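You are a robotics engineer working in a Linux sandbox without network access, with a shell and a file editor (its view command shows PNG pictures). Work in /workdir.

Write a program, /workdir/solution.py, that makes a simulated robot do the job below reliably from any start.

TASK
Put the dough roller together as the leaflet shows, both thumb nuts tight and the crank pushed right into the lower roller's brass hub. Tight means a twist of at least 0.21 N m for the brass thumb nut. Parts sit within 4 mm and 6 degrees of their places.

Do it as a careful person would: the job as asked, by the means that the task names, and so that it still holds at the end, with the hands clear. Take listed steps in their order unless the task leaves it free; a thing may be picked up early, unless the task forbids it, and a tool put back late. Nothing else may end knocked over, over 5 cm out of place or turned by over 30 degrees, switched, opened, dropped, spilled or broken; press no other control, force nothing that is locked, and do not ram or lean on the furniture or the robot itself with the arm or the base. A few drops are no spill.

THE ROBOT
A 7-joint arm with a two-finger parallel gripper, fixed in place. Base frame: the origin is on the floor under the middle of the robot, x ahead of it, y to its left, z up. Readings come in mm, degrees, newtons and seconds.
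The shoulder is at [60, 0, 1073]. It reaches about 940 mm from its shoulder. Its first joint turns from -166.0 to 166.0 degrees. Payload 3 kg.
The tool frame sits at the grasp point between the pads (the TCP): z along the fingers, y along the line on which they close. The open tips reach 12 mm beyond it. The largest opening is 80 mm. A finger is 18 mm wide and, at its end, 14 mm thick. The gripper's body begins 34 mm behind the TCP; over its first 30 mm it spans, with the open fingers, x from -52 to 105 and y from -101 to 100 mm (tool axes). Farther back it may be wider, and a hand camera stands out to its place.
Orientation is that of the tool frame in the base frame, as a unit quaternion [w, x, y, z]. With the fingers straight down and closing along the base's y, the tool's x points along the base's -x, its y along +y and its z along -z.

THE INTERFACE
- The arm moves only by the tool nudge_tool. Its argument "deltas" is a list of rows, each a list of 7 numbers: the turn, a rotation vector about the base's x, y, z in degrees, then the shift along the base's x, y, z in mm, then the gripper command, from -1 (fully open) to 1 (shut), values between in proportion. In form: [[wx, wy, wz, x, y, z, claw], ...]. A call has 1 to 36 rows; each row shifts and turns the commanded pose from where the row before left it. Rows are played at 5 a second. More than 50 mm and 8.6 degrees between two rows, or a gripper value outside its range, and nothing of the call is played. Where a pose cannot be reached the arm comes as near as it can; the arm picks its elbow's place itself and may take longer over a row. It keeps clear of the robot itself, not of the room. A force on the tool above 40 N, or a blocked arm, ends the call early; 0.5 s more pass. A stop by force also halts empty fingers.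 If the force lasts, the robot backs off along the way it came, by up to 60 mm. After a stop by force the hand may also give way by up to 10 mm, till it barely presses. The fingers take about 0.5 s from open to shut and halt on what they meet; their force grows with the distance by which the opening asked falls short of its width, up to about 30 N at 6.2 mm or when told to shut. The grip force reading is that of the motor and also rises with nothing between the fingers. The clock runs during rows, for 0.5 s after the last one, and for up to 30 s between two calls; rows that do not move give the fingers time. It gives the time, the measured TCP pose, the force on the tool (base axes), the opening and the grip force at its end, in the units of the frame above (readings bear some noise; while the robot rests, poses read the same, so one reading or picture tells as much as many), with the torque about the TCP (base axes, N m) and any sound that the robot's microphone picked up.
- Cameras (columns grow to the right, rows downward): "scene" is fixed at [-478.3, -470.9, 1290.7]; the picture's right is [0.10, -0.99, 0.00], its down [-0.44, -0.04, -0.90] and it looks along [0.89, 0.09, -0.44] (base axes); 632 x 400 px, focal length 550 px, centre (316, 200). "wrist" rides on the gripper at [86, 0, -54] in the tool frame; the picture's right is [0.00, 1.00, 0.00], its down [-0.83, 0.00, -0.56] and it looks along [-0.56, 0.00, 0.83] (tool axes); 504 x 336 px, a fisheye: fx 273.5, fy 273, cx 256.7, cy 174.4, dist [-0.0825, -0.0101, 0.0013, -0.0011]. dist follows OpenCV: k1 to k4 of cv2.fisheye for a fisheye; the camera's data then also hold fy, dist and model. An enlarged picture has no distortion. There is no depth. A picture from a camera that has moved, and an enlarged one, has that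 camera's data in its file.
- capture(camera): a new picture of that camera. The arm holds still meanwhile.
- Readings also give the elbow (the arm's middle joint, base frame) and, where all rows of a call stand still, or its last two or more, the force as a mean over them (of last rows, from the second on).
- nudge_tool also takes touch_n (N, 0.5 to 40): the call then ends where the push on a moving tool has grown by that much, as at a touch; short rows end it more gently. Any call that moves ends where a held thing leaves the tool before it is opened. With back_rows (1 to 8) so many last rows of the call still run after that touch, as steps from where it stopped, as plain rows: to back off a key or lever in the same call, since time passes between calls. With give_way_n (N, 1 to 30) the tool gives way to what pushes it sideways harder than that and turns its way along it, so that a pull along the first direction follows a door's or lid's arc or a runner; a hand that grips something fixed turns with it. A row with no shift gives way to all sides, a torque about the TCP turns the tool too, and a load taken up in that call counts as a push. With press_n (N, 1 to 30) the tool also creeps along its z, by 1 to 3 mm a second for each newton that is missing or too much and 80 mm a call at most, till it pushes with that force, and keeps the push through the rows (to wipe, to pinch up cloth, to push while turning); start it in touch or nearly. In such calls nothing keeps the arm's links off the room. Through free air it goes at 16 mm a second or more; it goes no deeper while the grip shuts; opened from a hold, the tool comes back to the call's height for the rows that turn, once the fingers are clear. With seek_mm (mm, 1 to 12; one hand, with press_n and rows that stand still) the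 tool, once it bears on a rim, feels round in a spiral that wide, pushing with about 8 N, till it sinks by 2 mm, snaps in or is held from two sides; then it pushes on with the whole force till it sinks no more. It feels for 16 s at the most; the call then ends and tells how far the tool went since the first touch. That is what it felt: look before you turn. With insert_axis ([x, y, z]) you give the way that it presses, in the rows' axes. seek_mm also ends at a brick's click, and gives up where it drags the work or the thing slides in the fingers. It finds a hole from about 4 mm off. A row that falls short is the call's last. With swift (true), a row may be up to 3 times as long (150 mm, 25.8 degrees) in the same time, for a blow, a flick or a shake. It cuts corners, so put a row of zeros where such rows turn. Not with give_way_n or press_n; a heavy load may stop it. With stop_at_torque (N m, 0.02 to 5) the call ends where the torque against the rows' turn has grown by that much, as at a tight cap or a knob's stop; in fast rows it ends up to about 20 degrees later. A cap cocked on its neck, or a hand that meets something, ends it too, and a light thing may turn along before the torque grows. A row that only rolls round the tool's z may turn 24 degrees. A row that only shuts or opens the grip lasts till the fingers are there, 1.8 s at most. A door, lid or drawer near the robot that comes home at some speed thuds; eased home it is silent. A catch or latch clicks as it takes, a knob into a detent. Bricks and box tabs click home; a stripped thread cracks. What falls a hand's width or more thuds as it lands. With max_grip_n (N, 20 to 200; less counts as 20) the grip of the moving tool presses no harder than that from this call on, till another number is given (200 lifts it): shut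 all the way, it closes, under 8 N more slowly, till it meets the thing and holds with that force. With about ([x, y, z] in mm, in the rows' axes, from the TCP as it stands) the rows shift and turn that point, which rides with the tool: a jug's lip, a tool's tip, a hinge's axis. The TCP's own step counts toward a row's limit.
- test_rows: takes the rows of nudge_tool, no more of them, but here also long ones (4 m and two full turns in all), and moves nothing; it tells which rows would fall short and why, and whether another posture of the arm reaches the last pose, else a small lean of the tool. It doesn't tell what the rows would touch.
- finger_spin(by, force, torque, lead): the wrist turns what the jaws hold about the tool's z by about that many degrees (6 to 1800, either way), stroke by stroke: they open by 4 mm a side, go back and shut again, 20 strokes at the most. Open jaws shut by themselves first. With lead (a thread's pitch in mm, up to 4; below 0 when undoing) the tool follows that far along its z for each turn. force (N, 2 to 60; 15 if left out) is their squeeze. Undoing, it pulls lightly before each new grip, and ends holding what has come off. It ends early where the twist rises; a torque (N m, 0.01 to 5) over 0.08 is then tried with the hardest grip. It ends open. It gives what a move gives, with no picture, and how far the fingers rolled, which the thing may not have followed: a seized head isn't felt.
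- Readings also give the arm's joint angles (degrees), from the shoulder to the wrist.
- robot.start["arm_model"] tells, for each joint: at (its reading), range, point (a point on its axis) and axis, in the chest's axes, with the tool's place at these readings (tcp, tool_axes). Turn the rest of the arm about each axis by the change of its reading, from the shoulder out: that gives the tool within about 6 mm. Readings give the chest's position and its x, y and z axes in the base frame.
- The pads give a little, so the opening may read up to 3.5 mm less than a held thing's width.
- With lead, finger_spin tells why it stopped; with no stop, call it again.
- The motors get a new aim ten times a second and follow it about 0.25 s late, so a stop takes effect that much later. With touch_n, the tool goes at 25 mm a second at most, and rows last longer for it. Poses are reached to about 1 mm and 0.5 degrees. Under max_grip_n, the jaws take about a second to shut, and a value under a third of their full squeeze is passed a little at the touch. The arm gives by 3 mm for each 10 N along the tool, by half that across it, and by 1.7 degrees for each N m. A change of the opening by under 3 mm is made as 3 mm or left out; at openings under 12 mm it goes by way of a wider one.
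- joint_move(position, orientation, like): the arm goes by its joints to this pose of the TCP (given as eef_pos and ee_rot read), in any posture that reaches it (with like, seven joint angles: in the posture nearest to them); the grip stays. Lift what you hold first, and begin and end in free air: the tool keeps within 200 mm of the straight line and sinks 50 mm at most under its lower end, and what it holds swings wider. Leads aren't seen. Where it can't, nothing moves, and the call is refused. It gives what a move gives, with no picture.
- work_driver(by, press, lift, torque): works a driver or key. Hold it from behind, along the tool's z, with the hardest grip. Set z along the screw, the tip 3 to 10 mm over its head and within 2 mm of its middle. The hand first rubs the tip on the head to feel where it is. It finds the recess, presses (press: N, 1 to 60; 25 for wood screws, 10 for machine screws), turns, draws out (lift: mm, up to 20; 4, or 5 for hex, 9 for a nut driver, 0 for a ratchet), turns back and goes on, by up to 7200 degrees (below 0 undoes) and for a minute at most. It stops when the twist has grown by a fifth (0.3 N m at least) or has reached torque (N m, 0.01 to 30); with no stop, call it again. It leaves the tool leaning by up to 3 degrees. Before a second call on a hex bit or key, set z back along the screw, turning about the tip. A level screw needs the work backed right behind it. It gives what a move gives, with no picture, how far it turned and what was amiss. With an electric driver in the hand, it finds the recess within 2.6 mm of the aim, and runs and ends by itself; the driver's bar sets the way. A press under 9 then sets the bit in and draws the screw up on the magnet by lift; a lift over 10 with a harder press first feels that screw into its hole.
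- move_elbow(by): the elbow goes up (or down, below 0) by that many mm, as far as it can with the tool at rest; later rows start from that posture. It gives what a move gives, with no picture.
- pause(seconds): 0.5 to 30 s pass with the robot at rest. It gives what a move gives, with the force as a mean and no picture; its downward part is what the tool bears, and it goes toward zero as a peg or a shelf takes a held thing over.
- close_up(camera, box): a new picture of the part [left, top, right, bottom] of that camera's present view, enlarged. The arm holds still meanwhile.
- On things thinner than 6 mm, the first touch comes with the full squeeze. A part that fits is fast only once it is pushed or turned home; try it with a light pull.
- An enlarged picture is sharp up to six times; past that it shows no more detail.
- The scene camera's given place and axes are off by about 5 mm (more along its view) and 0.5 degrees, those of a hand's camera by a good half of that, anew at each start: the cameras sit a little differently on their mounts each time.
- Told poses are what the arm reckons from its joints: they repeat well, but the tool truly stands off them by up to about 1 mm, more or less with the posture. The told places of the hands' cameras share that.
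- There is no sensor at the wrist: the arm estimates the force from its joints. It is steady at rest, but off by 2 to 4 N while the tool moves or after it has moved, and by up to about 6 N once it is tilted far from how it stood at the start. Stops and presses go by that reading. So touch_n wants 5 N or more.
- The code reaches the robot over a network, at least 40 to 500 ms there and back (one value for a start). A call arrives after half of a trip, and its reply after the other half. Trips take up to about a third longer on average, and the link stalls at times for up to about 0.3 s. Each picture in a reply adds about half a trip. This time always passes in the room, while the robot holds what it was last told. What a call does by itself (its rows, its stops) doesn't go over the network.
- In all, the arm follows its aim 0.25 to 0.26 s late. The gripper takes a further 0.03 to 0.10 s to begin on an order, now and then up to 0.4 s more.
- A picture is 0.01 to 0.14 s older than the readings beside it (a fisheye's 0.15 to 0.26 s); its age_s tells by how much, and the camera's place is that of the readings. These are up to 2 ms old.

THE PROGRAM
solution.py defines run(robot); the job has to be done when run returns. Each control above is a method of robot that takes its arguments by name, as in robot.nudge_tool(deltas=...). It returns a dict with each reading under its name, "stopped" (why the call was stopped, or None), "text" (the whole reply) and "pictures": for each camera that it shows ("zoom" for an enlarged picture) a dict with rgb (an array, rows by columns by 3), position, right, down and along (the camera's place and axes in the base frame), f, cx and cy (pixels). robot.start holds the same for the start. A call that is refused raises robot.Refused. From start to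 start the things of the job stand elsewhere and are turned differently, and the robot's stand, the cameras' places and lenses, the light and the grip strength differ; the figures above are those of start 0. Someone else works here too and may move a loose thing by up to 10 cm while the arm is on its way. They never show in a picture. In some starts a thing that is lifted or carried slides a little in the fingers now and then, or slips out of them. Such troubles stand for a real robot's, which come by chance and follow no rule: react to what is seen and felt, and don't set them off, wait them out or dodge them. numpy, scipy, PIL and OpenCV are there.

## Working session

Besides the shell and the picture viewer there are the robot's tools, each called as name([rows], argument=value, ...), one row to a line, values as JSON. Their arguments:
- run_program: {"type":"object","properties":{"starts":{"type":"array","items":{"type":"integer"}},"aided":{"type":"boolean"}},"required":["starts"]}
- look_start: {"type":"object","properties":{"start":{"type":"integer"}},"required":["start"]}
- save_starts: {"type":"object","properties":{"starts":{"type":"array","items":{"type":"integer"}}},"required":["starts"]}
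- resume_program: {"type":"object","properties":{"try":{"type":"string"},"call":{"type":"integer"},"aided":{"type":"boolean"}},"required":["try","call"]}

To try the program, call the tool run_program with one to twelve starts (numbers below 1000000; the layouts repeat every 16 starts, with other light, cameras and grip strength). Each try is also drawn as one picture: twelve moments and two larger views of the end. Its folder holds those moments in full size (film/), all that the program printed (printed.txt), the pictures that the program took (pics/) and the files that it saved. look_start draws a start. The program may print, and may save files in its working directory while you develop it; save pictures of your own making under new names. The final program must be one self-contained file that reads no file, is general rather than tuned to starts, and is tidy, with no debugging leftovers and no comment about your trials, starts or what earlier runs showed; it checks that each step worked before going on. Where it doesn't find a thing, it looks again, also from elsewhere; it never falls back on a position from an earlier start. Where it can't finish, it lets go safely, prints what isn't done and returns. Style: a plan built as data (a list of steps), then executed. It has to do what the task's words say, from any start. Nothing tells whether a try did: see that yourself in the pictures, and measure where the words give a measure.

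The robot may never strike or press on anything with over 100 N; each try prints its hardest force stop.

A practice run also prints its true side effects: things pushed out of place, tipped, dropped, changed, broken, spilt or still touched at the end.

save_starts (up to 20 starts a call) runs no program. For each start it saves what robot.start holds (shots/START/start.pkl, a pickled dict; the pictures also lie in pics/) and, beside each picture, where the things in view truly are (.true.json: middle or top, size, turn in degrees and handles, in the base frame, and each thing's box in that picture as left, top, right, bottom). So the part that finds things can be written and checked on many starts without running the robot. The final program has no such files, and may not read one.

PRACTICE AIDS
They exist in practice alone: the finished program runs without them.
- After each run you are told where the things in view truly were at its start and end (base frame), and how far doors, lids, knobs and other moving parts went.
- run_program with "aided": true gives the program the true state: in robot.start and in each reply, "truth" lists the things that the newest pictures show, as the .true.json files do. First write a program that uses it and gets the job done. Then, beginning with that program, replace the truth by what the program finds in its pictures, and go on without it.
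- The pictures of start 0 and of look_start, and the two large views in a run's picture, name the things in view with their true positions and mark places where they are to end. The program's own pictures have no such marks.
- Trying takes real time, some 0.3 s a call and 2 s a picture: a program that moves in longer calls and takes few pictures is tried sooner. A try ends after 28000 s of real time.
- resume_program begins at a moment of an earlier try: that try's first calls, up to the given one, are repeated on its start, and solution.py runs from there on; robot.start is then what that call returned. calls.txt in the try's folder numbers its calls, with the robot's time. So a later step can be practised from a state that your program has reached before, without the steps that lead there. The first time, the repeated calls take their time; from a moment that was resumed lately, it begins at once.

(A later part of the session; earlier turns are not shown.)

```bash
cd /workdir && cat src/35_survey.py src/40_world.py
```

```text
# ---------------------------------------------------------------- finding things by their colours

TABLE, WOOD, GREEN, PALE, BRASS, BLACK, RED, TAKEN = range(8)
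# log(red / green), log(green / blue) and log(brightness) as against the table's, then their spreads
TINTS = np.array([(0, 0, 0, 0.07, 0.05, 0.4), (-0.19, 0.28, 0.15, 0.08, 0.09, 0.4), (-0.82, 0.04, -0.2, 0.16, 0.1, 0.4),
                  (-0.37, -0.04, 0.35, 0.08, 0.06, 0.28), (-0.12, 0.85, -0.1, 0.15, 0.22, 0.5),
                  (-0.38, -0.11, -0.48, 0.09, 0.05, 0.22), (0.42, 0, 0, 0.12, 0.07, 0.4)], np.float32)
TABLE_TINT = (0.45, 0.15)
SMALL = 35.0                             # the colours of a thing with a smaller radius don't tell how it is turned


def colours_of(rgb):
    """For each pixel, how likely each of the colours is."""
    red, green, blue = np.log(cv2.GaussianBlur(rgb.astype(np.float32), (0, 0), 0.8) + 6).transpose(2, 0, 1)
    tints = np.dstack([red - green, green - blue, (red + green + blue) / 3])
    table = np.array([*TABLE_TINT, 4.6])
    for window in (0.14, 0.1, 0.07, 0.05):
        chosen = tints[(abs(tints[..., :2] - table[:2]) < window).all(2)]
        table = np.median(chosen, axis=0) if len(chosen) > 1500 else table
    misfit = ((((tints - table)[:, :, None] - TINTS[:, :3]) / TINTS[:, 3:]) ** 2).sum(3)
    odds = (1 + misfit / 6) ** -5
    odds = np.dstack([odds, np.full(red.shape, 1e-3)])
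    return (odds / odds.sum(2, keepdims=True)).astype(np.float32)


def places_within(corners, step, margin=0.0):
    """The points of a level grid that lie inside a convex outline."""
    places = lattice(np.ptp(corners, axis=0) / 2, step) + (corners.min(0) + corners.max(0)) / 2
    sides = ConvexHull(corners).equations
    return places[(places @ sides[:, :2].T + sides[:, 2]).max(1) < -margin]


class Survey:
    """Wide pictures of the table, in which one thing after another is found and then blanked out."""

    def __init__(self, views, table, shoulder):
        self.views, self.table = views, table
        self.colours = [colours_of(view.rgb) for view in views]
        for view, colours in zip(views, self.colours):
            rows, columns = np.indices(colours.shape[:2])
            colours[np.hypot(columns - view.middle[0], rows - view.middle[1]) > 0.93 * view.focal[0]] = 0
            colours[view.silhouette(*view.covers[0], 8) | (rows > 0.88 * len(rows))] = 0
            colours[[0, -1]] = colours[:, [0, -1]] = 0
        cells = lattice((1000, 1000), 10) + shoulder[:2]
        mask = self.share(self.at_height(cells)[:, None], [TABLE]).reshape(201, 201) > 0.6
        _, labels, sizes, _ = cv2.connectedComponentsWithStats(cv2.erode(mask.astype(np.uint8), None))
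        top = cells[labels.ravel() == 1 + sizes[1:, -1].argmax()] if mask.sum() > 400 else cells
        self.ground = top[ConvexHull(top).vertices]

    def at_height(self, places):
        return np.insert(places, 2, self.table, axis=-1)

    def share(self, points, colours):
        """For each set of points, the share that the pictures show in one of these colours. Near views count more."""
        found, seen = 0.0, 0.0
        for view, shown in zip(self.views, self.colours):
            columns, rows = np.moveaxis(np.clip(view.project(points) + 0.5, 0, view.size - 1).astype(int), -1, 0)
            mean = shown[rows, columns].mean(1) * view.scale(points.mean(1))[:, None] ** 3
            found, seen = found + mean[:, colours].sum(1), seen + mean.sum(1)
        return found / (seen + 0.03)

    def blank(self, thing):
        """Takes a found thing out of the pictures."""
        own = [colour for colour, _ in thing.kind.looks]
        others = ~np.isin(range(8), own) & (TABLE not in own)
        for view, shown in zip(self.views, self.colours):
            covered = view.silhouette(thing.shape, thing.pose, 2)
            kept = shown * others
            # Another colour only counts as something else in front of the thing where it fills a patch.
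            patch = cv2.morphologyEx(kept.sum(2), cv2.MORPH_OPEN, np.ones((7, 7))) > 0.6
            gone = covered & ~patch
            shown[gone] = 0.3 * shown[gone].sum(1, keepdims=True) * np.eye(8)[TAKEN]

    def likeliest(self, kind, rest):
        """The pose on the table at which a kind's colours match best, and how well (0 to 1)."""
        colours, shape = [colour for colour, _ in kind.looks], kind.shape
        middle = carry(rest, kind.looks[0][1]).mean(0)
        rest, step = shift(*(-middle * (1, 1, 0))) @ rest, np.clip(shape.radius / 12, 4, 10)
        main = carry(rest, kind.looks[0][1])
        footprint, ways = carry(rest, shape.corners) * (1, 1, 0), ring(2, (0, 0), 1, 0, 8)
        rim = footprint[(footprint @ ways.T).argmax(0)] + 8 * ways
        rim = np.vstack([rim, (rim + np.roll(rim, 1, 0)) / 2])
        places = self.at_height(places_within(self.ground, step, shape.radius / 3 - 10))
        showing = places[self.share(places[:, None] + middle[2] * Z, colours[:1]) > 0.25]
        hollow = np.linalg.norm(main[:, :2], axis=1).min()
        places = places[KDTree(showing).query(places, distance_upper_bound=hollow + 1)[0] < np.inf]
        yaws = np.arange(0, 360, np.degrees(2 * step / shape.radius)) if shape.radius > SMALL else (0, 45)
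        few = main[np.linspace(0, len(main) - 1, 6).astype(int)]
        guesses = [(np.zeros(1), SAME, np.zeros((1, 3)))]
        for yaw in yaws if len(places) else ():
            turned = turn(yaw * Z)
            rough = self.share(places[:, None] + carry(turned, few), colours[:1])
            chosen = places[np.argsort(-rough)[:400]]
            if TABLE in colours:
                rough *= self.share(places[:, None] + carry(turned @ rest, kind.looks[-1][1][::3]), [TABLE])
                chosen = places[np.argsort(-rough)[:100]]
            inside = [self.share(chosen[:, None] + carry(turned @ rest, points), [colour])
                      for colour, points in kind.looks]
            outside = self.share(chosen[:, None] + carry(turned, rim), colours[:1]) * (TABLE not in colours)
            guesses.append((np.prod(inside, axis=0) ** (1 / len(inside)) * (1 - 0.8 * outside), turned, chosen))
        scores, turned, chosen = max(guesses, key=lambda guess: guess[0].max())
        return scores.max(), shift(*chosen[scores.argmax()]) @ turned @ rest


# ---------------------------------------------------------------- the things and the room between them

SAME = np.eye(4)
HALF_TURNS = (SAME, turn(180 * Z))
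PITCHES = (0, 4, -4, 8, -8, 12, -12, 16, -16, 24, 32)


@dataclass
class Grasp:
    cost: float
    pose: np.ndarray                     # of the tool, in the part's axes
    width: float                         # the jaws' gap when they hold


def grasps(width, places, yaws, best=0, rolls=(0,), cost=0):
    """Grasps from above, each with a cost that grows with its lean from the best pitch."""
    return [Grasp(cost + (abs(pitch - best) + abs(wrapped(roll, 0, 180))) / 8,
                  shift(*place) @ turn(roll * X) @ downward(yaw, pitch), width)
            for place in places for yaw in yaws for pitch in PITCHES for roll in rolls]


def tilts(width, half, height, yaws):
    """Slanting grasps that turn a toppled part up by a quarter turn; the last quarter costs least.

    half is half the part's length across the jaws.
    """
    low = 21.0                           # a slanting hand needs its TCP this far over the table
    ways = ((5, 55, 1, low), (5, -35, -1, low), (8, 145, 1, height - low), (8, -125, -1, height - low))
    return [Grasp(cost, turn(yaw * Z) @ shift(side * (low - half), 0, z) @ downward(0, pitch), width)
            for yaw in yaws for cost, pitch, side, z in ways]


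def pinches(shape, rest):
    """Shallow grasps that only serve to move a small part, lying in this rest, out of a tight place."""
    points, found = carry(rest, shape.wire), []
    top = (*carry(rest, shape.middle)[:2], points[:, 2].max() + TIP - 9)
    for yaw, pitch, aside in box(range(0, 360, 90), (0, 25, -25), (0, 8, -8)):
        tool = shift(*top) @ downward(yaw) @ shift(aside) @ turn(pitch * Y)
        x, y, z = carry(inverse(tool), points).T
        y = y[(abs(x) < 6) & (z < TIP - 2)]
        if len(y):
            tool = tool @ shift(y=(y.min() + y.max()) / 2)
            found.append(Grasp(12 + abs(pitch) / 12 + abs(aside) / 4, inverse(rest) @ tool, np.ptp(y)))
    return found


def dots(xs, ys, zs, counts):
    """A grid of points between these limits."""
    return box(*(np.linspace(*ends, count) for ends, count in zip((xs, ys, zs), counts)))


def level(half_x, half_y, z, counts):
    return dots((-half_x, half_x), (-half_y, half_y), (z, z), (*counts, 1))


@dataclass(eq=False)
class Kind:
    name: str
    shape: Shape
    looks: list                          # (colour, points in the shape's axes that show it)
    count: int = 1
    grasps: list = ()
    twins: tuple = HALF_TURNS            # the turns that make no difference to its seat
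    play: tuple = (10, 1.5, 8, 1, 16, 1)  # how far it may have slid in the jaws, in the tool's axes
    rests: tuple = (SAME,)               # how it can lie on the table, the right way up first
    lying: tuple = ()                    # for each rest, the edges that show clearly, where these are not all
    tilts: list = ()

    @property
    def small(self):
        return self.shape.radius < SMALL

    @cached_property
    def ways_aside(self):
        """All grasps by which it can be moved to another place on the table."""
        rests = [rest @ spin for rest in self.rests for spin in HALF_TURNS[:1 + (abs(rest[2, 2]) < 0.5)]]
        more = [grasp for rest in rests if self.small for grasp in pinches(self.shape, rest)]
        return sorted([*self.grasps, *self.tilts, *more], key=lambda grasp: grasp.cost)

    @property
    def spins(self):
        """The twins that turn it about its own z."""
        return [twin for twin in self.twins if twin[2, 2] > 0.999]

    def seen(self, pose):
        """The shape to look for when it lies loose at this pose."""
        return min(zip(self.rests, self.lying), key=lambda pair: abs(pair[0][2, 2] - pose[2, 2]), default=(0, self.shape))[1]


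ROLLS = (0, 10, -10, 20, -20, 30, -30)
ALONG, ACROSS, ROUND = (0, 180), (90, -90), range(0, 360, 30)
FIXTURES = ("frame", "leaflet")
CRADLE_LIFT = 5.2                        # the cradle holds the rollers this far off the table
ON_SIDE = (shift(z=12.5) @ turn(90 * Y), shift(z=15.9) @ turn(90 * X))
HANDLE_GRASPS = grasps(15.0, box((52,), (CRANK_THROW,), (5, 7)), ALONG)
BOARD = np.outer((10, 45), (0, 0.55, 1))[:, None]
BARREL_LOOKS = (PALE, level(64, 9, 6, (7, 2)))
KINDS = {kind.name: kind for kind in (
    Kind("frame", FRAME,
         [(WOOD, level(104, 67, 22, (6, 4))), (GREEN, dots((-85, 85), (-24, 24), (45, 145), (2, 2, 4)))]),
    Kind("leaflet", LEAFLET,
         [(PALE, np.vstack(level(180, 0, 0, (9, 1)) + BOARD)), (PALE, np.vstack(level(200, 0, 0, (2, 1)) + BOARD)),
          (TABLE, level(200, 0, 0, (7, 1)) - 12 * Y), (TABLE, level(225, 12, 0, (2, 3)))], twins=(SAME,)),
    Kind("bridge plate", PLATE, [(GREEN, level(90, 29, 6, (7, 3)))], grasps=grasps(13.8, [(0, 0, 21)], ALONG)),
    Kind("cradle", CRADLE, [(WOOD, box((-88, -80, 80, 88), (-60, -52, -16, 0, 16, 52, 60), (24,)))]),
    Kind("drive roller", DRIVE, [BARREL_LOOKS, (BRASS, level(8, 4, 0, (3, 2)) + 112 * X)],
         grasps=grasps(44.4, [(0, 0, 3)], ALONG, 16, ROLLS) + grasps(44.4, [(26, 0, 3)], ALONG, 4, ROLLS, cost=2),
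         twins=tuple(turn(roll * X) for roll in ROLLS), rests=(shift(z=BARREL),), lying=(DRIVE_ENDS,)),
    Kind("flour pan", PAN, [(PALE, level(70, 51, 12, (6, 4)))],
         grasps=grasps(2.5, box((0,), (-53.7, 53.7), (19,)), ALONG)
         + grasps(2.5, box((-25, 25), (-53.7, 53.7), (19,)), ALONG, cost=1.5)
         + grasps(2.5, box((-72.7, 72.7), (0,), (19,)), ACROSS, cost=2), play=(8, 0.4, 5, 0.6, 8, 0.6)),
    Kind("plain roller", PLAIN, [BARREL_LOOKS, (PALE, box((-94, -82, 82, 94), (0,), (2,)))],
         grasps=grasps(44.4, [(0, 0, 3)], ALONG, 8, ROLLS),
         twins=tuple(turn(roll * X) @ half for roll in ROLLS for half in HALF_TURNS),
         rests=(shift(z=BARREL),), lying=(PLAIN_ENDS,)),
    Kind("crank", CRANK,
         [(RED, level(18, 3, 0, (5, 2)) + (58, CRANK_THROW, 0)),
          (PALE, np.vstack([box((5, 14, 23), (0,), (0,)), box((32,), (0, 12, 24, 36), (0,))]))],
         grasps=HANDLE_GRASPS + grasps(15.0, box((52,), (CRANK_THROW,), (-5, -7)), ALONG, rolls=(180,))
         + grasps(4.2, [(32.1, 27, 6)], ACROSS, cost=2) + grasps(4.2, [(32.1, 27, -6)], ACROSS, rolls=(180,), cost=2),
         twins=tuple(turn(roll * X) for roll in range(0, 360, 90)), play=(8, 1.5, 6, 14, 10, 1),
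         rests=(shift(z=8), shift(z=8) @ turn(180 * X))),
    Kind("bearing block", BLOCK, [(PALE, dots((-8, 8), (-9, 9), (6, 40), (2, 2, 4)))], count=4,
         grasps=grasps(24.8, [(0, 0, 42)], ACROSS) + grasps(23.7, [(0, 0, 47)], ALONG, cost=2),
         rests=(SAME, *ON_SIDE, shift(z=46.4) @ turn(180 * Y)),
         tilts=tilts(24.8, 15.9, 46.4, ACROSS) + tilts(31.5, 12.5, 46.4, ALONG)),
    Kind("pressure pad", PAD, [(BLACK, dots((-8, 8), (-9, 9), (4, 13), (3, 3, 2)))], count=2,
         grasps=grasps(24.2, [(0, 0, 21)], ACROSS) + grasps(31.5, box((-9, 9), (0,), (16,)), ALONG, cost=2),
         rests=(SAME, *ON_SIDE), tilts=tilts(24.2, 15.9, 15.7, ACROSS) + tilts(31.5, 12.5, 15.7, ALONG)),
    Kind("thumb nut", NUT, [(BRASS, ring(2, (0, 0), 9, 14, 10))], count=2, grasps=grasps(28.8, [(0, 0, 16)], ROUND),
         twins=tuple(turn(yaw * Z) for yaw in ROUND), play=(8, 1.5, 6, 1, 16, 0),
         rests=(SAME, shift(z=14.3) @ turn(90 * Y), shift(z=16.8) @ turn(180 * Y)),
         lying=(NUT, NUT_SIDE, NUT_UNDER), tilts=tilts(28.8, 14.3, 16.8, ROUND)),
)}


@dataclass(eq=False)
class Thing:
    kind: Kind
    pose: np.ndarray
    doubt: float = 3.0                   # how far off its pose may be
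    seat: np.ndarray = None              # its place in the frame's axes, once it sits there
    stray: bool = False                  # it lies on the frame, but not in a seat

    @property
    def shape(self):
        return self.kind.shape

    @property
    def middle(self):
        return carry(self.pose, self.shape.middle)


class Trouble(Exception):
    """Something did not go as planned; the step has to be tried again."""


MOST_LEAN = 57.0
TABLE_DEPTH = 333.0                      # roughly how far the table lies under the shoulder; the frame tells it exactly


@dataclass
class World:
    """What stands where, and the ways that the hand can take between it."""

    arm: Arm
    table: float                         # its height
    things: list
    ground: np.ndarray = None            # the table's outline

    CRUISE = 58.0                        # the hand travels above the height of the loose parts
    MARGIN = 12.0                        # and keeps this far from all else

    def all(self, name):
        return [thing for thing in self.things if thing.kind.name == name]

    def loose(self, name):
        """The parts of that name that are still to be fitted; one that lies on the frame comes first."""
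        things = [thing for thing in self.all(name) if thing.seat is None]
        return [thing for thing in things if thing.stray] or things

    @property
    def frame(self):
        return self.all("frame")[0]

    @property
    def built(self):
        return [thing for thing in self.things if thing.seat is not None]

    def move_frame(self, pose):
        self.frame.pose = pose
        for thing in self.built:
            thing.pose = pose @ thing.seat

    def near(self, place, but=None, reach=200):
        """(shape, pose) of the things that may hide something at this place."""
        return [(thing.shape, thing.pose) for thing in self.things
                if thing is not but and np.linalg.norm(thing.middle - place) < thing.shape.radius + reach]

    def room(self, bodies, things=None, floor=0.0):
        """The least room between these (shape, pose) and the things or the table."""
        least = FAR
        for shape, pose in bodies:
            corners = carry(pose, shape.corners)
            low, high = corners.min(0), corners.max(0)
            least = min(least, low[2] - self.table - floor)
            for thing in self.things if things is None else things:
                other = carry(thing.pose, thing.shape.corners)
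                if np.maximum(other.min(0) - high, low - other.max(0)).max() - thing.doubt < least:
                    least = min(least, thing.shape.gap_to(shape, inverse(thing.pose) @ pose) - thing.doubt)
        return least

    def hand_room(self, tool, gap, things=None, floor=0.0):
        return self.room([(HAND, tool), (fingers_shape(round(gap)), tool)], things, floor)

    def spare(self, tool):
        """The degrees that the joints have to spare at a pose; below zero where the arm can't be."""
        spare, middles = self.arm.posture(tool)
        rooms = [thing.shape.distance(carry(inverse(thing.pose), middles)).min() - thing.doubt - ARM_RADIUS
                 for thing in self.things if thing.shape.radius > 100]
        return min([spare] + rooms)

    def leg(self, pose, height, pull):
        """Poses that lead up from a pose to a height, eased towards a handier posture where a joint's range ends."""
        poses, inward = [pose], unit((self.arm.shoulder - pose[:3, 3]) * (1, 1, 0))
        while poses[-1][2, 3] < height - 0.1:
            pose = shift(z=min(35, height - pose[2, 3])) @ pose
            for _ in range(8):
                if self.arm.posture(pose)[0] > 2:
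                    break
                radius, _, _, yaw, _, _ = self.arm.polar(pose)
                pose = stepped(pose, -3 * int((yaw - 45) / 130) * Z, 10 * np.sign(radius - 500) * inward)
            poses.append(pose)
        return poses + [shift(*(part * inward)) @ pose for part in range(40, pull + 1, 40)]

    def riding_room(self, tool, load, floor=0.0):
        """The room round the hand and its load, which is (shape, pose in the hand) or None."""
        riders = [(HAND, SAME), (fingers_shape(round(self.arm.gap)), SAME)] + ([load] if load else [])
        return self.room([(shape, tool @ pose) for shape, pose in riders], floor=floor)

    def clear(self, poses, load, margin, floor=0.0):
        between = (stepped(one, *(share * part for part in step_between(one, other)))
                   for one, other in zip(poses, poses[1:]) for share in (1 / 3, 2 / 3))
        return all(self.riding_room(pose, load, floor) > margin for pose in chain(poses, between)) \
            and all(self.spare(pose) > 0 for pose in poses)

    def low_way(self, goal, load):
        """As much of the way to a goal as a load can be carried just over the loose parts."""
        start = self.arm.aim
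        bottom = min(carry(start @ load[1], load[0].corners)[:, 2].min(), start[2, 3] - TIP)
        way = [shift(z=self.table + self.CRUISE + 8 - bottom) @ start]
        if not -10 < way[0][2, 3] - start[2, 3] < 40:
            return []
        for pose in self.arm.arc(way[0], shift(z=way[0][2, 3] - goal[2, 3]) @ goal):
            if not self.clear([way[-1], pose], load, self.MARGIN) or self.room([(HAND, pose)], [self.frame]) < 20:
                break
            way.append(pose)
        return way if len(way) > 1 else []

    def route(self, goal, load=None):
        """The lowest clear way to a goal: up, round the shoulder and down."""
        start = self.arm.aim
        ends = min(self.riding_room(start, load), self.riding_room(goal, load), 4.0) - 2.0
        if max(apart(start, goal)) < 15 and ends > 0:
            return [goal]
        lowest = max(start[2, 3], goal[2, 3])
        ways = [(rise + 1.5 * pull, rise, pull) for rise in range(0, 330, 22) for pull in (0, 40, 80, 160)]
        for _, rise, pull in sorted(ways):
            if lowest + rise < self.table + 420 or rise == 0:
                up, down = self.leg(start, lowest + rise, pull), self.leg(goal, lowest + rise, pull)
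                across = self.arm.arc(up[-1], down[-1])
                if self.clear(up[-1:] + across, load, self.MARGIN, self.CRUISE - self.MARGIN) \
                        and self.clear(up[1:], load, ends) and self.clear(down[1:], load, ends):
                    return up[1:] + up[-1:] + across + down[::-1]
        raise Trouble("no clear way for the arm")

    def viewpoint(self, points, yaw, pitch, distance, but=None, swing=180):
        """The clear tool pose, near to a wished one, from which the camera sees these points best."""
        middle, best, limit = (points.min(0) + points.max(0)) / 2, None, np.inf
        others = self.near(middle, but)
        wishes = lattice((swing, 40, 20), 20) * (1, 0.6, 2) + (0, 0, 40)
        costs = abs(wishes) @ (1 / 120, 1 / 40, 1 / 80)
        for k in np.argsort(costs):
            tool = aimed(middle, *(wishes[k] + (yaw, pitch, distance)))
            if costs[k] < limit and self.hand_room(tool, self.arm.gap, floor=self.CRUISE - 20) > self.MARGIN + 3:
                hidden = np.zeros(len(points), bool)
                for other, place in others:
                    hidden |= other.hides(carry(inverse(place), points), (inverse(place) @ tool @ MOUNT)[:3, 3], -0.3)
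                if costs[k] + 4 * hidden.mean() < limit and self.spare(tool) > 4:
                    best, limit = tool, costs[k] + 4 * hidden.mean()
        if best is None:
            raise Trouble("no place to look from")
        return best

    def above(self, tool):
        """Where the hand stops for a look on its way down to a grasp."""
        return shift(z=max(48, self.table + self.CRUISE + TIP + 10 - tool[2, 3])) @ tool

    def taking(self, thing, grasp, without=None):
        """(cost, opening) of a grasp on a thing where it lies, or None if the hand doesn't get there."""
        tool = thing.pose @ grasp.pose
        others = [other for other in self.things if other not in (thing, without)]
        if lean(tool) > MOST_LEAN:
            return None
        for cost, slack in ((0, 16), (1, 10)):
            opening = grasp.width + slack
            room = self.hand_room(tool, opening, others, -FAR)
            if room > 1 + cost and self.hand_room(tool, opening, [replace(thing, doubt=1.0)]) > 0.9:
                spare = min(self.spare(tool), self.spare(self.above(tool)))
                return (cost + max(0, 6 - room) / 2 + max(0, 15 - spare) / 5, opening) if spare > 2 else None
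        return None

    def placing(self, step, grasp, limit=np.inf, twins=None):
        """(cost, seat in the frame's axes, the distance from it at which the hand has to let go), or None."""
        kind, frame, best, opening = KINDS[step.part], self.frame, None, grasp.width + 7
        fitted = [frame] + self.built
        around = [thing for thing in self.things if thing not in fitted and thing.kind is not kind]
        way = frame.pose[:3, :3] @ step.way
        shorts = np.arange(0, step.drop + 0.1, 1.0)
        tools = [(frame.pose @ step.seat @ twin @ grasp.pose, twin) for twin in twins or kind.twins]
        costs = [abs(tool[2, 1]) * 6 + abs(self.arm.polar(tool)[3] - 45) / 200 for tool, _ in tools]

        def free(tool):
            return self.room([(HAND, tool)], fitted) > 1 and self.hand_room(tool, opening, fitted) > 0

        for k in np.argsort(costs):
            tool, twin = tools[k]
            if costs[k] > limit or lean(tool) > 50:
                continue
            first = bisect_left(shorts, True, key=lambda distance: free(shift(*(distance * way)) @ tool))
            if first < len(shorts):
                ends = [shift(*(distance * way)) @ tool for distance in (shorts[first], step.hover)]
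                room = min(self.hand_room(end, opening, around) for end in ends)
                room = min(room, self.room([(kind.shape, ends[1] @ inverse(grasp.pose))], around))
                room = min([room] + [self.hand_room(shift(z=z) @ ends[1], opening, fitted) - 2 for z in (0, 30, 60)])
                spare = min(self.spare(end) for end in ends)
                cost = costs[k] + shorts[first] / 2 + max(0, 6 - room) / 2 + max(0, 15 - spare) / 5
                if room > 0 and spare > 2 and cost < limit:
                    best, limit = (cost, step.seat @ twin, shorts[first]), cost
        return best

    def crank_fits(self, roll):
        """Whether the hand can put the crank into a socket that is turned by this angle, once all else is built."""
        things = [thing for thing in self.things if not thing.kind.grasps]
        things += [Thing(KINDS[step.part], self.frame.pose @ step.seat, 0.3, step.seat) for step in PLAN[:-1] if step.part]
        steps = (replace(PLAN[-1], seat=PLAN[-1].seat @ turn((roll + more) * X)) for more in (-3, 3))
        return all(any(replace(self, things=things).placing(step, grasp) for grasp in HANDLE_GRASPS) for step in steps)

    def choose(self, step):
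        """The best (thing, grasp, opening) that leads straight to a step's seat, or None."""
        best, limit = None, np.inf
        for grasp in sorted(KINDS[step.part].grasps, key=lambda one: one.cost):
            takings = [(self.taking(thing, grasp), thing) for thing in self.loose(step.part) if grasp.cost < limit]
            takings = [(grasp.cost + taking[0], taking[1], thing) for taking, thing in takings if taking]
            if takings:
                cost, opening, thing = min(takings, key=lambda one: one[0])
                placing = self.placing(step, grasp, limit - cost)
                if placing:
                    best, limit = (thing, grasp, opening), cost + placing[0]
        return best

    def spot(self, part, grasp):
        """A free pose on the table at which a part can be put down from this grasp and taken anew, or None."""
        kind, others = part.kind, [thing for thing in self.things if thing is not part]
        places = np.insert(places_within(self.ground, 35, kind.shape.radius + 40), 2, self.table, axis=1)
        free = np.min([thing.shape.distance(carry(inverse(thing.pose), places + 10 * Z)) for thing in others], 0)
        radii = np.linalg.norm((places - self.arm.shoulder)[:, :2], axis=1)
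        merit = np.minimum(free, 125) - abs(radii - 520) / 6 - np.linalg.norm(places - self.frame.middle, axis=1) / 20
        for rest in kind.rests:
            onward = kind.grasps[:1] if rest is kind.rests[0] else [one for one in kind.tilts if one.cost < grasp.cost]
            rest = min((rest @ spin for spin in kind.spins), key=lambda one: lean(one @ grasp.pose))
            level = abs((rest @ grasp.pose)[2, 1]) < 0.3
            for place in places[np.argsort(-merit)[:12]] if level and lean(rest @ grasp.pose) < MOST_LEAN else ():
                things = [Thing(kind, shift(*place) @ turn(yaw * Z) @ rest) for yaw in ROUND]
                for thing in sorted(things, key=lambda one: abs(self.arm.polar(one.pose @ grasp.pose)[3] - 45)):
                    if self.room([(kind.shape, thing.pose)], others, -FAR) > 20 and self.taking(thing, grasp, part) \
                            and (not onward or any(self.taking(thing, one, part) for one in onward)):
                        return thing.pose
        return None

    def choose_aside(self, step):
        """(thing, grasp, opening) for moving a step's part to where it can be taken, or else what is in its way."""
        parts = self.loose(step.part)
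        hindrances = (other for other in self.things for part in parts
                      if other.seat is None and other.kind.grasps and other is not part
                      and np.linalg.norm(other.middle - part.middle) < 200
                      and any(self.taking(part, grasp, other) for grasp in part.kind.ways_aside))
        for things in (parts, hindrances):
            for thing in things:
                takings = [(self.taking(thing, grasp), grasp) for grasp in thing.kind.ways_aside]
                takings = [(grasp.cost + taking[0], grasp, taking[1]) for taking, grasp in takings if taking]
                for _, grasp, opening in sorted(takings, key=lambda one: one[0])[:6]:
                    if self.spot(thing, grasp) is not None:
                        return thing, grasp, opening
        return None
```

```bash
cd /workdir && cat src/60_plan.py
```

```text
# ---------------------------------------------------------------- the plan


@dataclass
class Step:
    text: str
    action: str                          # the method of Job that does it
    part: str = None
    seat: np.ndarray = None              # the part's place in the frame's axes
    hover: float = 0.0                   # the distance from the seat at which the part is still free
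    drop: float = 0.0                    # the distance from the seat at which it may be let go
    spans: tuple = (2, 2, 8, 3, 3, 3)    # how far from the seat it is looked for, along and about the seat's axes
    way: tuple = (0, 0, 1)               # from the seat to where the part comes from
    beyond: float = 2.5                  # how far past the seat the hand feels for the stop


LOWER_AXLE, UPPER_AXLE, NUT_SEAT, SOCKET_DEPTH = 89.3, 136.3, 166.5, 25.5
ROLLER_SPANS, NUT_SPANS = (4, 2, 8, 0, 4, 2), (2, 2, 8, 3, 3, 0)
PLAN = [
    Step("find the frame and the leaflet", "find_frame"),
    Step("measure the frame", "measure_frame"),
    Step("find the parts", "find_parts"),
    Step("choose the crank's side", "choose_side"),
    Step("flour pan onto the base", "put_in", "flour pan", shift(z=22), 142, 7),
    Step("first lower bearing block", "put_in", "bearing block", shift(SLOT_X, 0, 50.5), 112, 48),
    Step("second lower bearing block", "put_in", "bearing block", shift(-SLOT_X, 0, 50.5), 112, 48),
    Step("drive roller", "put_in", "drive roller", shift(z=LOWER_AXLE), 100, 4, ROLLER_SPANS),
    Step("turn its socket within the hand's reach", "turn_socket"),
    Step("first upper bearing block", "put_in", "bearing block", shift(SLOT_X, 0, 97.5), 65, 6),
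    Step("second upper bearing block", "put_in", "bearing block", shift(-SLOT_X, 0, 97.5), 65, 6),
    Step("plain roller", "put_in", "plain roller", shift(z=UPPER_AXLE), 53, 3, ROLLER_SPANS),
    Step("first pressure pad", "put_in", "pressure pad", shift(SLOT_X, 0, 144.5), 19, 9),
    Step("second pressure pad", "put_in", "pressure pad", shift(-SLOT_X, 0, 144.5), 19, 9),
    Step("bridge plate", "put_in", "bridge plate", shift(z=160.5), 28, 3),
    Step("first thumb nut", "put_in", "thumb nut", shift(*STUDS[0], NUT_SEAT + 7.3), 15, 2, NUT_SPANS),
    Step("second thumb nut", "put_in", "thumb nut", shift(*STUDS[1], NUT_SEAT + 7.3), 15, 2, NUT_SPANS),
    Step("run both thumb nuts down", "run_down"),
    Step("tighten both thumb nuts", "tighten"),
    Step("measure the frame again", "measure_frame"),
    Step("crank into the brass hub", "put_crank", "crank", shift(HUB_END - SOCKET_DEPTH, 0, LOWER_AXLE),
         SOCKET_DEPTH + 7, 0, (8, 1, 1, 180, 1, 1), way=(1, 0, 0), beyond=8),
]
```

```bash
cd /workdir && cat src/70_job.py src/80_run.py
```

```text
# ---------------------------------------------------------------- carrying out the steps

FAIR, GOOD, SURE = 0.45, 0.6, 0.9        # supports of a fit
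TOUCH = 7.0
DITHER = ((0, 0), (0, 0), (1.2, 0), (-1.2, 0), (0, 1.2), (0, -1.2))
THREAD = 1.25                            # the studs' pitch
TWIST = 0.4                              # N m; the reading may be off by 0.15
NUT_OPENING = 44.0
SOCKET_ROLLS = (-11, 11, -34, 34)


def best_of(fits):
    return max(fits, key=lambda one: one.support)


class Job:
    def __init__(self, robot):
        self.robot = robot
        self.arm = Arm(robot)
        self.world = World(self.arm, self.arm.shoulder[2] - TABLE_DEPTH, [])
        self.survey = None
        self.held = None                 # the thing in the hand
        self.grasp = None                # and how it is held

    # ------------------------------------------------------------ moving

    def move(self, *goals, **options):
        """Plays a move and tells whether it was stopped. The loss of a held part is trouble."""
        stopped = self.arm.go(*goals, **options)
        if self.held and ("left the tool" in (stopped or "") or self.arm.gap < 0.75 * self.grasp.width - 0.6):
            lost, self.held = self.held, None
            raise Trouble(f"the {lost.kind.name} slipped out of the fingers")
        return bool(stopped)

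    def centre_elbow(self):
        """The arm lets its elbow drift aside as it works; this brings it back, high over the table."""
        arm = self.arm
        _, bearing, _, yaw, _, _ = arm.polar(arm.aim)
        x, y, _ = arm.shoulder + carry(turn(bearing * Z), 500 * X)
        self.move(*self.world.route(shift(x, y, self.world.table + 350) @ downward(bearing + np.clip(yaw, -60, 150))))
        arm.centre_elbow()

    def travel(self, goal):
        arm, world = self.arm, self.world
        load = (self.held.shape, inverse(self.grasp.pose)) if self.held else None
        stopped = False
        if load and apart(arm.aim, goal)[0] > 60:
            stopped = self.move(*world.low_way(goal, load), mm=25)
        for attempt in range(3):
            if attempt == 2 or arm.swivel > (100 if load else 30) and apart(arm.aim, goal)[0] > 60:
                self.centre_elbow()
            if stopped or self.move(*world.route(goal, load), goal, goal, mm=25 if load else 45):
                raise Trouble("the arm was stopped on its way")
            if max(apart(arm.pose, goal)) < 2:
                return
        raise Trouble("the arm falls short of a pose")

    def set_jaws(self, width):
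        """Opens or shuts the empty jaws, first rising till they have room for it."""
        arm = self.arm
        if abs(arm.gap - width) > 2:
            for _ in range(10):
                if min(self.world.hand_room(arm.aim, gap) for gap in np.linspace(arm.gap, width, 4)[1:]) > 5:
                    break
                self.move(shift(z=20) @ arm.aim, mm=15)
        arm.open_to(width)

    def view_of(self, points, yaw, pitch, distance, but=None, swing=180):
        self.travel(self.world.viewpoint(points, yaw, pitch, distance, but, swing))
        return self.arm.look(points)

    def bearing(self, place):
        return heading(place - self.arm.shoulder)

    # ------------------------------------------------------------ finding

    def wide_views(self, stations):
        """Pictures of the table from above. A station is (bearing, radius); the far ones look back."""
        views = []
        self.set_jaws(OPEN)
        for bearing, radius in stations:
            far = radius > 600
            target = carry(turn(bearing * Z), radius * X) + (*self.arm.shoulder[:2], self.world.table)
            tool = aimed(target, bearing + 180 * far, 30 if far else 22, 410)
            if self.world.spare(tool) > 2:
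                self.travel(tool)
                views.append(self.arm.look())
        return views

    def look_round(self, bearing, offset=0):
        near, far = ([(bearing + side + offset, radius - 4 * offset) for side in sides]
                     for radius, sides in ((480, (-48, -16, 14, 42)), (700, (33, 11, -11, -33))))
        stations = near[::-1] + far[::-1] if self.bearing(self.arm.pose[:3, 3]) > bearing else near + far
        return self.wide_views(stations)

    def match(self, thing, views, spans, step):
        """Fits a thing near its pose. A small one that fits badly is also tried in its other rests."""
        kind, others, small = thing.kind, self.world.near(thing.middle, thing), thing.kind.small
        shape = kind.seen(thing.pose) if small or step < 2 else kind.shape
        fits = [locate(shape, thing.pose, views, (*spans, 0.2, 0.2, 90 if small else 8), others, step=step)]
        if small and fits[0].support < SURE and not thing.stray:
            for rest in kind.rests:
                pose = shift(*(thing.middle - carry(rest, kind.shape.middle))[:2], self.world.table) @ rest
                fits.append(locate(kind.seen(pose), pose, views, (18, 18, 0.6, 0.2, 0.2, 180), others, step=2))
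        return best_of(fits)

    def refine(self, thing, height=0.6):
        """Fits a thing's edges to the survey's pictures; gives the support."""
        views = sorted(self.survey.views,
                       key=lambda view: np.linalg.norm(view.project(thing.middle) - view.middle + (0, 45)))
        found = self.match(thing, views[:4], (12, 12, height), 2 if thing.kind.small else 3)
        thing.pose = found.pose
        return found.support

    def detect(self, kind, height=0.6):
        """Finds one more thing of a kind in the survey's pictures, or None."""
        rests = kind.rests[:1] if kind.small else kind.rests
        score, pose = max((self.survey.likeliest(kind, rest) for rest in rests), key=lambda pair: pair[0])
        if score < 0.4:
            return None
        thing = Thing(kind, pose, {"leaflet": 8.0, "cradle": 4.0}.get(kind.name, 2.5))
        if "roller" in kind.name and any(np.linalg.norm(cradle.middle - thing.middle) < 60
                                         for cradle in self.world.all("cradle")):
            thing.pose = shift(z=CRADLE_LIFT) @ pose
        support = self.refine(thing, height)
        self.survey.blank(thing)
        return thing if support > 0.3 else None

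    def find_frame(self, step):
        arm, world = self.arm, self.world
        scene = self.robot.start["pictures"]["scene"]
        eye, along = np.array(scene["position"]), np.array(scene["along"])
        first = self.bearing(eye + along * (world.table - eye[2]) / along[2])
        world.things, views = [], []
        for side in (0, 40, -40, 80, -80, 120, -120):
            views += self.wide_views([(np.clip(first + side, -150, 150), 580)])
            score, pose = Survey(views, world.table, arm.shoulder).likeliest(KINDS["frame"], SAME)
            if score > 0.5:
                break
        self.survey = Survey(views + self.look_round(self.bearing(pose[:3, 3])), world.table, arm.shoulder)
        for name, height in (("frame", 15), ("leaflet", 0.6)):
            thing = self.detect(KINDS[name], height)
            if thing is None:
                raise Trouble(f"the {name} is not to be seen")
            world.things.append(thing)
            world.table = self.survey.table = world.frame.pose[2, 3]

    def measure_frame(self, step=None):
        """Close views from all round give the frame's pose and the table's height.

        While the frame is bare they also give the camera's true place.
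        """
        world, frame = self.world, self.world.frame
        bearing, built = self.bearing(frame.middle), [(thing.shape, thing.pose) for thing in world.built]
        tops = [box((-20, 20), (-45, 45), (120, STUD_TOP)) + side * SLOT_X * X for side in BOTH]
        wishes = ((FRAME.corners, -70, 5, 300), (FRAME.corners, 0, 15, 330), (tops[0], 0, 0, 150),
                  (FRAME.corners, 70, 5, 300), (tops[1], 90, 10, 155), (FRAME.corners, 160, 25, 300))
        self.set_jaws(OPEN)
        views = [self.view_of(carry(frame.pose, points), bearing + side, pitch, distance, frame)
                 for points, side, pitch, distance in wishes if not built or distance > 200]
        found = locate(FRAME, frame.pose, views, (14, 14, 2 if built else 14, 0, 0, 3), built, step=2.5, tries=1)
        for _ in range(2):
            found = fit(FRAME, found.pose, views, (5, 5, 3, 0.05, 0.05, 3), (5, 4, 3, 2, 1.2, 0.8, 0.6), built,
                        mend_slack=None if built else (3, 3, 4, 0.4, 0.4, 0.4))
        if found.support < GOOD:
            raise Trouble("the frame does not show clearly")
        world.move_frame(found.pose)
        frame.doubt = 0.3
        if not built:
            leaflet, = world.all("leaflet")
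            world.table = self.survey.table = leaflet.pose[2, 3] = found.pose[2, 3]
            leaflet.doubt = 3.0
            self.refine(leaflet)

    def find_parts(self, step=None):
        world = self.world
        world.ground = self.survey.ground
        for kind in KINDS.values():
            for _ in range(kind.count - len(world.all(kind.name)) + 1):
                thing = self.detect(kind) if len(world.all(kind.name)) < kind.count else None
                world.things += [thing] if thing else []

    def look_again(self, offset):
        """A new survey of the frame and of all that lies on the table."""
        world, frame = self.world, self.world.frame
        self.survey = Survey(self.look_round(self.bearing(frame.middle), offset), world.table, self.arm.shoulder)
        world.things = [thing for thing in world.things if thing.seat is not None or thing.kind.name in FIXTURES]
        before = frame.pose
        if self.refine(frame) < FAIR:
            pose = self.survey.likeliest(frame.kind, SAME)[1]
            frame.pose = min((pose @ twin for twin in HALF_TURNS), key=lambda one: apart(one, before)[1])
            world.move_frame(frame.pose)
            self.refine(frame)
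        world.move_frame(frame.pose)
        self.measure_frame()
        for thing in world.things:
            self.survey.blank(thing)
        self.find_parts()

    def choose_side(self, step):
        """Makes +x the crank's end: the right one as seen from the lettering, unless the hand has no room there."""
        world, frame = self.world, self.world.frame
        if carry(inverse(frame.pose), self.arm.shoulder)[1] > 0:
            frame.pose = frame.pose @ HALF_TURNS[1]
        face = carry(frame.pose, dots((-95, 95), (-75, -75), (7, 13), (381, 1, 7)))
        view = self.view_of(face[::50], heading(frame.pose[:3, 1]), 0, 250, frame, 40)
        line = cv2.remap(view.image, view.project(face).reshape(381, 7, 2).astype(np.float32), None, cv2.INTER_LINEAR)
        line = np.log(line.mean((1, 2)) + 0.01)[None]
        grain = abs(cv2.GaussianBlur(line, (0, 0), 1.5) - cv2.GaussianBlur(line, (0, 0), 8))[0]
        lettered = np.median(grain[110:270]) > 2.5 * np.median(np.r_[grain[:90], grain[-90:]])
        if not lettered:
            frame.pose = frame.pose @ HALF_TURNS[1]
        if not any(world.crank_fits(roll) for roll in SOCKET_ROLLS):
            frame.pose = frame.pose @ HALF_TURNS[1]

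    # ------------------------------------------------------------ taking and putting down

    def sight(self, thing):
        """Measures a loose thing in a close view; tells whether it lay about where it was thought to."""
        view = self.arm.look(carry(thing.pose, thing.shape.corners), 14)
        found = self.match(thing, [view], (9, 9, 0.6), 1)
        if found.support < (GOOD if thing.kind.small else FAIR):
            thing.stray = False
            raise Trouble(f"the {thing.kind.name} is not where it was")
        pose = min((found.pose @ spin for spin in thing.kind.spins), key=lambda one: apart(one, thing.pose)[1])
        distance, angle = apart(pose, thing.pose)
        thing.pose, thing.doubt = pose, 1.0
        return distance < 6 and angle < 12

    def take(self, thing, grasp, opening):
        """Picks a thing up; tells False if a closer look calls for another plan."""
        arm, world = self.arm, self.world
        self.set_jaws(opening)
        self.travel(world.above(thing.pose @ grasp.pose))
        if not self.sight(thing) or not world.taking(thing, grasp):
            return False
        tool = thing.pose @ grasp.pose
        arm.settle(world.above(tool))
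        over = arm.aim
        self.move(shift(z=tool[2, 3] - arm.pose[2, 3]) @ over, touch_n=TOUCH, mm=5)
        if arm.pose[2, 3] - tool[2, 3] > 2.5:
            self.move(over, mm=20)
            raise Trouble(f"the fingers met something on their way to the {thing.kind.name}")
        arm.open_to(0)
        if abs(arm.gap - grasp.width) > min(3.0, 0.5 * grasp.width):
            arm.open_to(opening)
            self.move(over, mm=20)
            raise Trouble(f"the fingers did not close on the {thing.kind.name} as they should")
        world.things.remove(thing)
        self.held, self.grasp, thing.stray = thing, grasp, False
        self.move(shift(z=12) @ arm.aim, mm=6)
        self.move(over, mm=20)
        return True

    def check_grasp(self, beside=(), others=()):
        """Measures how the held part sits in the fingers, in a view that also holds the points beside it."""
        part, arm = self.held, self.arm
        view = arm.look(np.vstack([carry(arm.pose @ inverse(self.grasp.pose), part.shape.corners), *beside]), 8)
        found = locate(part.shape, view.tool @ inverse(self.grasp.pose), [view], part.kind.play, others, view.tool)
        if found.support < FAIR:
            raise Trouble(f"the {part.kind.name} does not sit in the fingers as it did")
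        self.grasp = replace(self.grasp, pose=inverse(found.pose) @ view.tool)
        return view

    def let_go(self, slack, rise):
        part, self.held = self.held, None
        part.pose = self.arm.pose @ inverse(self.grasp.pose)
        self.world.things.append(part)
        self.arm.open_to(self.grasp.width + slack)
        jaws = self.arm.pose[:3, 1]
        self.move(shift(*(rise * unit(Z - jaws[2] * jaws))) @ self.arm.aim, mm=15)

    def put_down(self):
        """Sets the held part down on a free spot of the table, or else where it was taken from."""
        world, part = self.world, self.held
        pose = world.spot(part, self.grasp)
        pose = part.pose if pose is None else pose
        tool = pose @ self.grasp.pose
        over = world.above(tool)
        self.travel(shift(z=25) @ over)
        self.move(shift(z=25) @ tool, mm=20)
        self.move(shift(z=-8) @ tool, touch_n=TOUCH, mm=3)
        self.let_go(12, over[2, 3] - self.arm.pose[2, 3])
        part.pose, part.doubt = pose, 3.0

    def fetch(self, step):
        """Takes a part for a step, first standing it up or moving it or its neighbours if need be."""
        for _ in range(12):
            if not self.world.loose(step.part):
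                raise Trouble(f"no {step.part} is to be seen")
            choice = self.world.choose(step)
            if choice and self.take(*choice):
                return
            if not choice:
                choice = self.world.choose_aside(step)
                if not choice:
                    break
                if self.take(*choice):
                    self.put_down()
        raise Trouble(f"the hand can't get at the {step.part}")

    # ------------------------------------------------------------ fitting

    def line_up(self, step):
        """Brings the held part before its seat and measures both; gives the frame's pose and the placing."""
        world, part, looked = self.world, self.held, None
        frame, seat = world.frame, step.seat
        for _ in range(4):
            placing = looked is not None and world.placing(replace(step, seat=seat), self.grasp, twins=[SAME])
            placing = placing or world.placing(step, self.grasp)
            if placing is None:
                raise Trouble(f"the {part.kind.name} can't be fitted the way it is held")
            _, seat, short = placing
            hover = frame.pose @ shift(*(step.hover * np.array(step.way))) @ seat @ self.grasp.pose
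            if looked is not None and max(apart(hover, self.arm.pose)) < 8:
                return looked, seat, short
            self.travel(hover)
            fitted = [(thing.shape, thing.pose) for thing in world.built]
            at_post = 50 < abs(seat[0, 3]) < 95
            top = carry(frame.pose, box((-15, 15), (-40, 40), (125, STUD_TOP)) + seat[0, 3] * X)
            view = self.check_grasp([top] * int(at_post), fitted + [(FRAME, frame.pose)])
            found = fit(FRAME, frame.pose, [view], (1, 1, 0.3, 0.05, 0.05, 0.3), (2, 1.2, 0.8, 0.5),
                        fitted + [(part.shape, view.tool @ inverse(self.grasp.pose))], frame.pose @ seat)
            if found.count > 80 and found.support < 0.3:
                raise Trouble("the frame is not where it was")
            looked = found.pose if at_post and found.count > 80 and found.support > GOOD else frame.pose
        raise Trouble(f"the {part.kind.name} keeps sliding in the fingers")

    def insert(self, step):
        """Moves the held part into its seat, trying a little to each side if it catches."""
        arm = self.arm
        for offset in DITHER:
            frame, seat, short = self.line_up(step)
            way = frame[:3, :3] @ step.way
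            sides = [frame[:3, k] for k in range(3) if not step.way[k]]
            tool = shift(*(offset @ np.array(sides))) @ frame @ seat @ self.grasp.pose
            arm.settle(shift(*(step.hover * way)) @ tool, axes=sides)
            before, left = arm.aim, way @ (arm.pose - tool)[:3, 3] - short
            for force, enough in ((TOUCH, 0.8), (TOUCH + 4, 2.5)):
                self.move(shift(*(-(left + (0 if short else step.beyond)) * way)) @ arm.aim, touch_n=force, mm=4)
                left = way @ (arm.pose - tool)[:3, 3] - short
                if left < enough:
                    return seat
            self.move(before, mm=10)
        raise Trouble(f"the {step.part} does not go into its seat")

    def check_seat(self, step, part, seat, spans):
        """Looks for a part about its seat, from more sides if need be; tells whether it sits there.

        If it shows there but is off its seat, it stays known as a stray; if it doesn't show, it is forgotten.
        """
        world, views, turning = self.world, [], spans[3] > 90
        pivot = part.pose if turning else part.pose @ shift(*part.shape.middle)
        points = part.shape.wire[::max(1, len(part.shape.wire) // (12 if turning else 60))]
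        points = np.vstack([carry(part.pose @ turn(roll * X), points) for roll in (ROUND if turning else (0,))])
        yaw = attitude(self.arm.pose)[0]
        for side in (0, 70, -70):
            views.append(self.view_of(points, yaw + side, 0, 120 + 1.3 * part.shape.radius, part, 100 if side else 180))
            found = locate(part.shape, part.pose, views, spans, world.near(part.middle, part), pivot)
            off = inverse(world.frame.pose @ seat) @ found.pose
            roll = turn(turning * heading(off[1:3, 1]) * X)
            miss = np.linalg.norm(carry(off, part.shape.corners) - carry(roll, part.shape.corners), axis=1).max()
            if found.support > (GOOD if len(views) == 3 else 0.75) and miss < 4:
                part.seat, part.pose, part.doubt, part.stray = seat @ roll, world.frame.pose @ seat @ roll, 0.3, False
                return True
        part.pose, part.doubt, part.stray = found.pose, 0.5, True
        if found.support < GOOD:
            world.things.remove(part)
        return False

    def put_in(self, step):
        self.fetch(step)
        part = self.held
        seat = self.insert(step)
        self.let_go(7, 25)
        part.pose, part.doubt = self.world.frame.pose @ seat, 0.3
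        if not self.check_seat(step, part, seat, step.spans):
            raise Trouble(f"the {step.part} does not sit in its place")

    # ------------------------------------------------------------ the thumb nuts

    def measure_nut(self, nut):
        """Looks at a nut on its stud from two sides; gives the tool pose that grips it and its height."""
        world, views = self.world, []
        for side in (70, 0):
            yaw = self.bearing(nut.middle) + side
            self.travel(shift(*nut.pose[:3, 3] + 58 * Z) @ downward(yaw))
            views.append(self.arm.look(carry(nut.pose, NUT.corners), 8))
        found = locate(NUT, nut.pose, views, (5, 5, 6, 0.5, 0.5, 0))
        if found.support < GOOD:
            raise Trouble("a thumb nut does not show on its stud")
        nut.pose = found.pose
        nut.seat = inverse(world.frame.pose) @ found.pose
        return shift(*carry(nut.pose, 15.5 * Z)) @ downward(yaw), nut.seat[2, 3] - NUT_SEAT

    def spin(self, tool, degrees, force):
        """Turns the nut at this tool pose; tells whether its twist stopped the fingers within a few degrees."""
        arm = self.arm
        arm.settle(shift(z=14) @ tool)
        self.move(shift(z=-14) @ arm.aim, touch_n=TOUCH, mm=5)
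        reply = arm.note(self.robot.finger_spin(by=float(degrees), force=force, torque=TWIST, lead=THREAD))
        arm.open_to(NUT_OPENING)
        self.move(shift(z=25) @ arm.aim, mm=15)
        return "rose" in (reply["stopped"] or "") and reply["fingers rolled"] < 45

    def run_down(self, step):
        """Runs both nuts down to just over the plate: one nut tightened alone would tip it."""
        self.set_jaws(NUT_OPENING)
        for nut in self.world.all("thumb nut"):
            for _ in range(10):
                tool, height = self.measure_nut(nut)
                if height < 1.0:
                    break
                self.spin(tool, min(360 * (height - 0.6) / THREAD, 900), 15)
            else:
                raise Trouble("a thumb nut does not run down its stud")

    def tighten(self, step):
        """Turns the nuts by turns till each stops the hardest grip with its twist, or no longer follows it."""
        heights = {}
        self.set_jaws(NUT_OPENING)
        for lap in range(7):
            tight = []
            for nut in self.world.all("thumb nut"):
                tool, height = self.measure_nut(nut)
                stopped = self.spin(tool, 150, 60)
                tight.append(height < 1.2 and (lap > 0 and stopped or lap > 2 and height > heights[nut] - 0.3))
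                heights[nut] = height
            if all(tight):
                return
        raise Trouble("the thumb nuts do not get tight")

    # ------------------------------------------------------------ the crank

    def find_socket(self):
        """The pose of the mouth of the hub's square socket, in the frame's axes."""
        world = self.world
        frame, (roller,) = world.frame.pose, world.all("drive roller")
        mouth = frame @ shift(HUB_END, 0, LOWER_AXLE)
        points = carry(mouth, box((-20, 0), (-12, 12), (-12, 12)))
        self.set_jaws(OPEN)
        views = [self.view_of(points, heading(-frame[:3, 0]) + side, -20, 165, roller, 40) for side in (-20, 20)]
        others = world.near(mouth[:3, 3], roller)
        found = best_of(fit(SOCKET, mouth @ turn(roll * X), views, (2, 1, 1, 10, 0.3, 0.3), others=others)
                        for roll in range(-45, 45, 15))
        if found.support < GOOD:
            raise Trouble("the hub's socket does not show clearly")
        return inverse(frame) @ found.pose

    def turn_socket(self, step):
        """Rolls the drive roller with the finger tips if the crank could not be put in as the socket stands."""
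        arm, world = self.arm, self.world
        if all(world.crank_fits(roll) for roll in SOCKET_ROLLS):
            return
        for _ in range(5):
            roll = turn_vector(self.find_socket())[0]
            angle = next((angle for angle in (0, -22.5, 22.5, -45) if world.crank_fits(roll + angle)), 0)
            if not angle:
                return
            top = world.frame.pose @ shift(z=LOWER_AXLE + BARREL + TIP + 8)
            tool = max((top @ downward(yaw, 10) for yaw in ALONG), key=world.spare)
            stroke = -BARREL * np.radians(angle) * world.frame.pose[:3, 1]
            self.set_jaws(0)
            self.travel(shift(*(40 * Z - stroke / 2)) @ tool)
            self.move(shift(z=-35) @ arm.aim, mm=15)
            self.move(shift(z=-18) @ arm.aim, touch_n=TOUCH, mm=3)
            self.move(shift(*stroke) @ arm.aim, press_n=TOUCH, mm=2)
            self.move(shift(z=45) @ arm.aim, mm=15)
        raise Trouble("the drive roller does not stay turned")

    def put_crank(self, step):
        self.put_in(replace(step, seat=self.find_socket() @ shift(-SOCKET_DEPTH)))

    # ------------------------------------------------------------ the run of a step

    def recover(self, step, offset):
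        """Frees the hand and looks anew; tells whether the step's part has turned up in its seat."""
        world = self.world
        if self.held:
            self.put_down()
        if step is PLAN[0] or any(thing.stray for thing in world.things) and not offset:
            return False
        self.look_again(offset)
        if step.part is None or len(world.all(step.part)) == KINDS[step.part].count:
            return False
        part = Thing(KINDS[step.part], world.frame.pose @ step.seat)
        world.things.append(part)
        return self.check_seat(step, part, step.seat, step.spans)

    def carry_out(self, step):
        """Does a step, trying again after trouble; tells whether it is done."""
        for attempt in range(8):
            try:
                if not (attempt and self.recover(step, (-12, 0, 12)[attempt % 3])):
                    getattr(self, step.action)(step)
                return True
            except (Trouble, self.robot.Refused) as trouble:
                print(f"{step.text}: {trouble}")
        return False

    def withdraw(self):
        """Sets down what is still held and takes the hand away."""
        arm = self.arm
        try:
            if self.held:
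                self.put_down()
        except (Trouble, self.robot.Refused) as trouble:
            print(trouble)
        if self.held:
            arm.go(shift(z=self.world.table + TIP - arm.pose[2, 3]) @ arm.aim, touch_n=TOUCH, mm=5)
            self.let_go(12, 25)
        arm.go(*self.world.leg(arm.aim, self.world.table + 320, 80))


def run(robot):
    job = Job(robot)
    for number, step in enumerate(PLAN):
        if not job.carry_out(step):
            job.withdraw()
            print("Not done:", "; ".join(later.text for later in PLAN[number:]))
            return
    job.withdraw()
    print("The dough roller is put together.")
```

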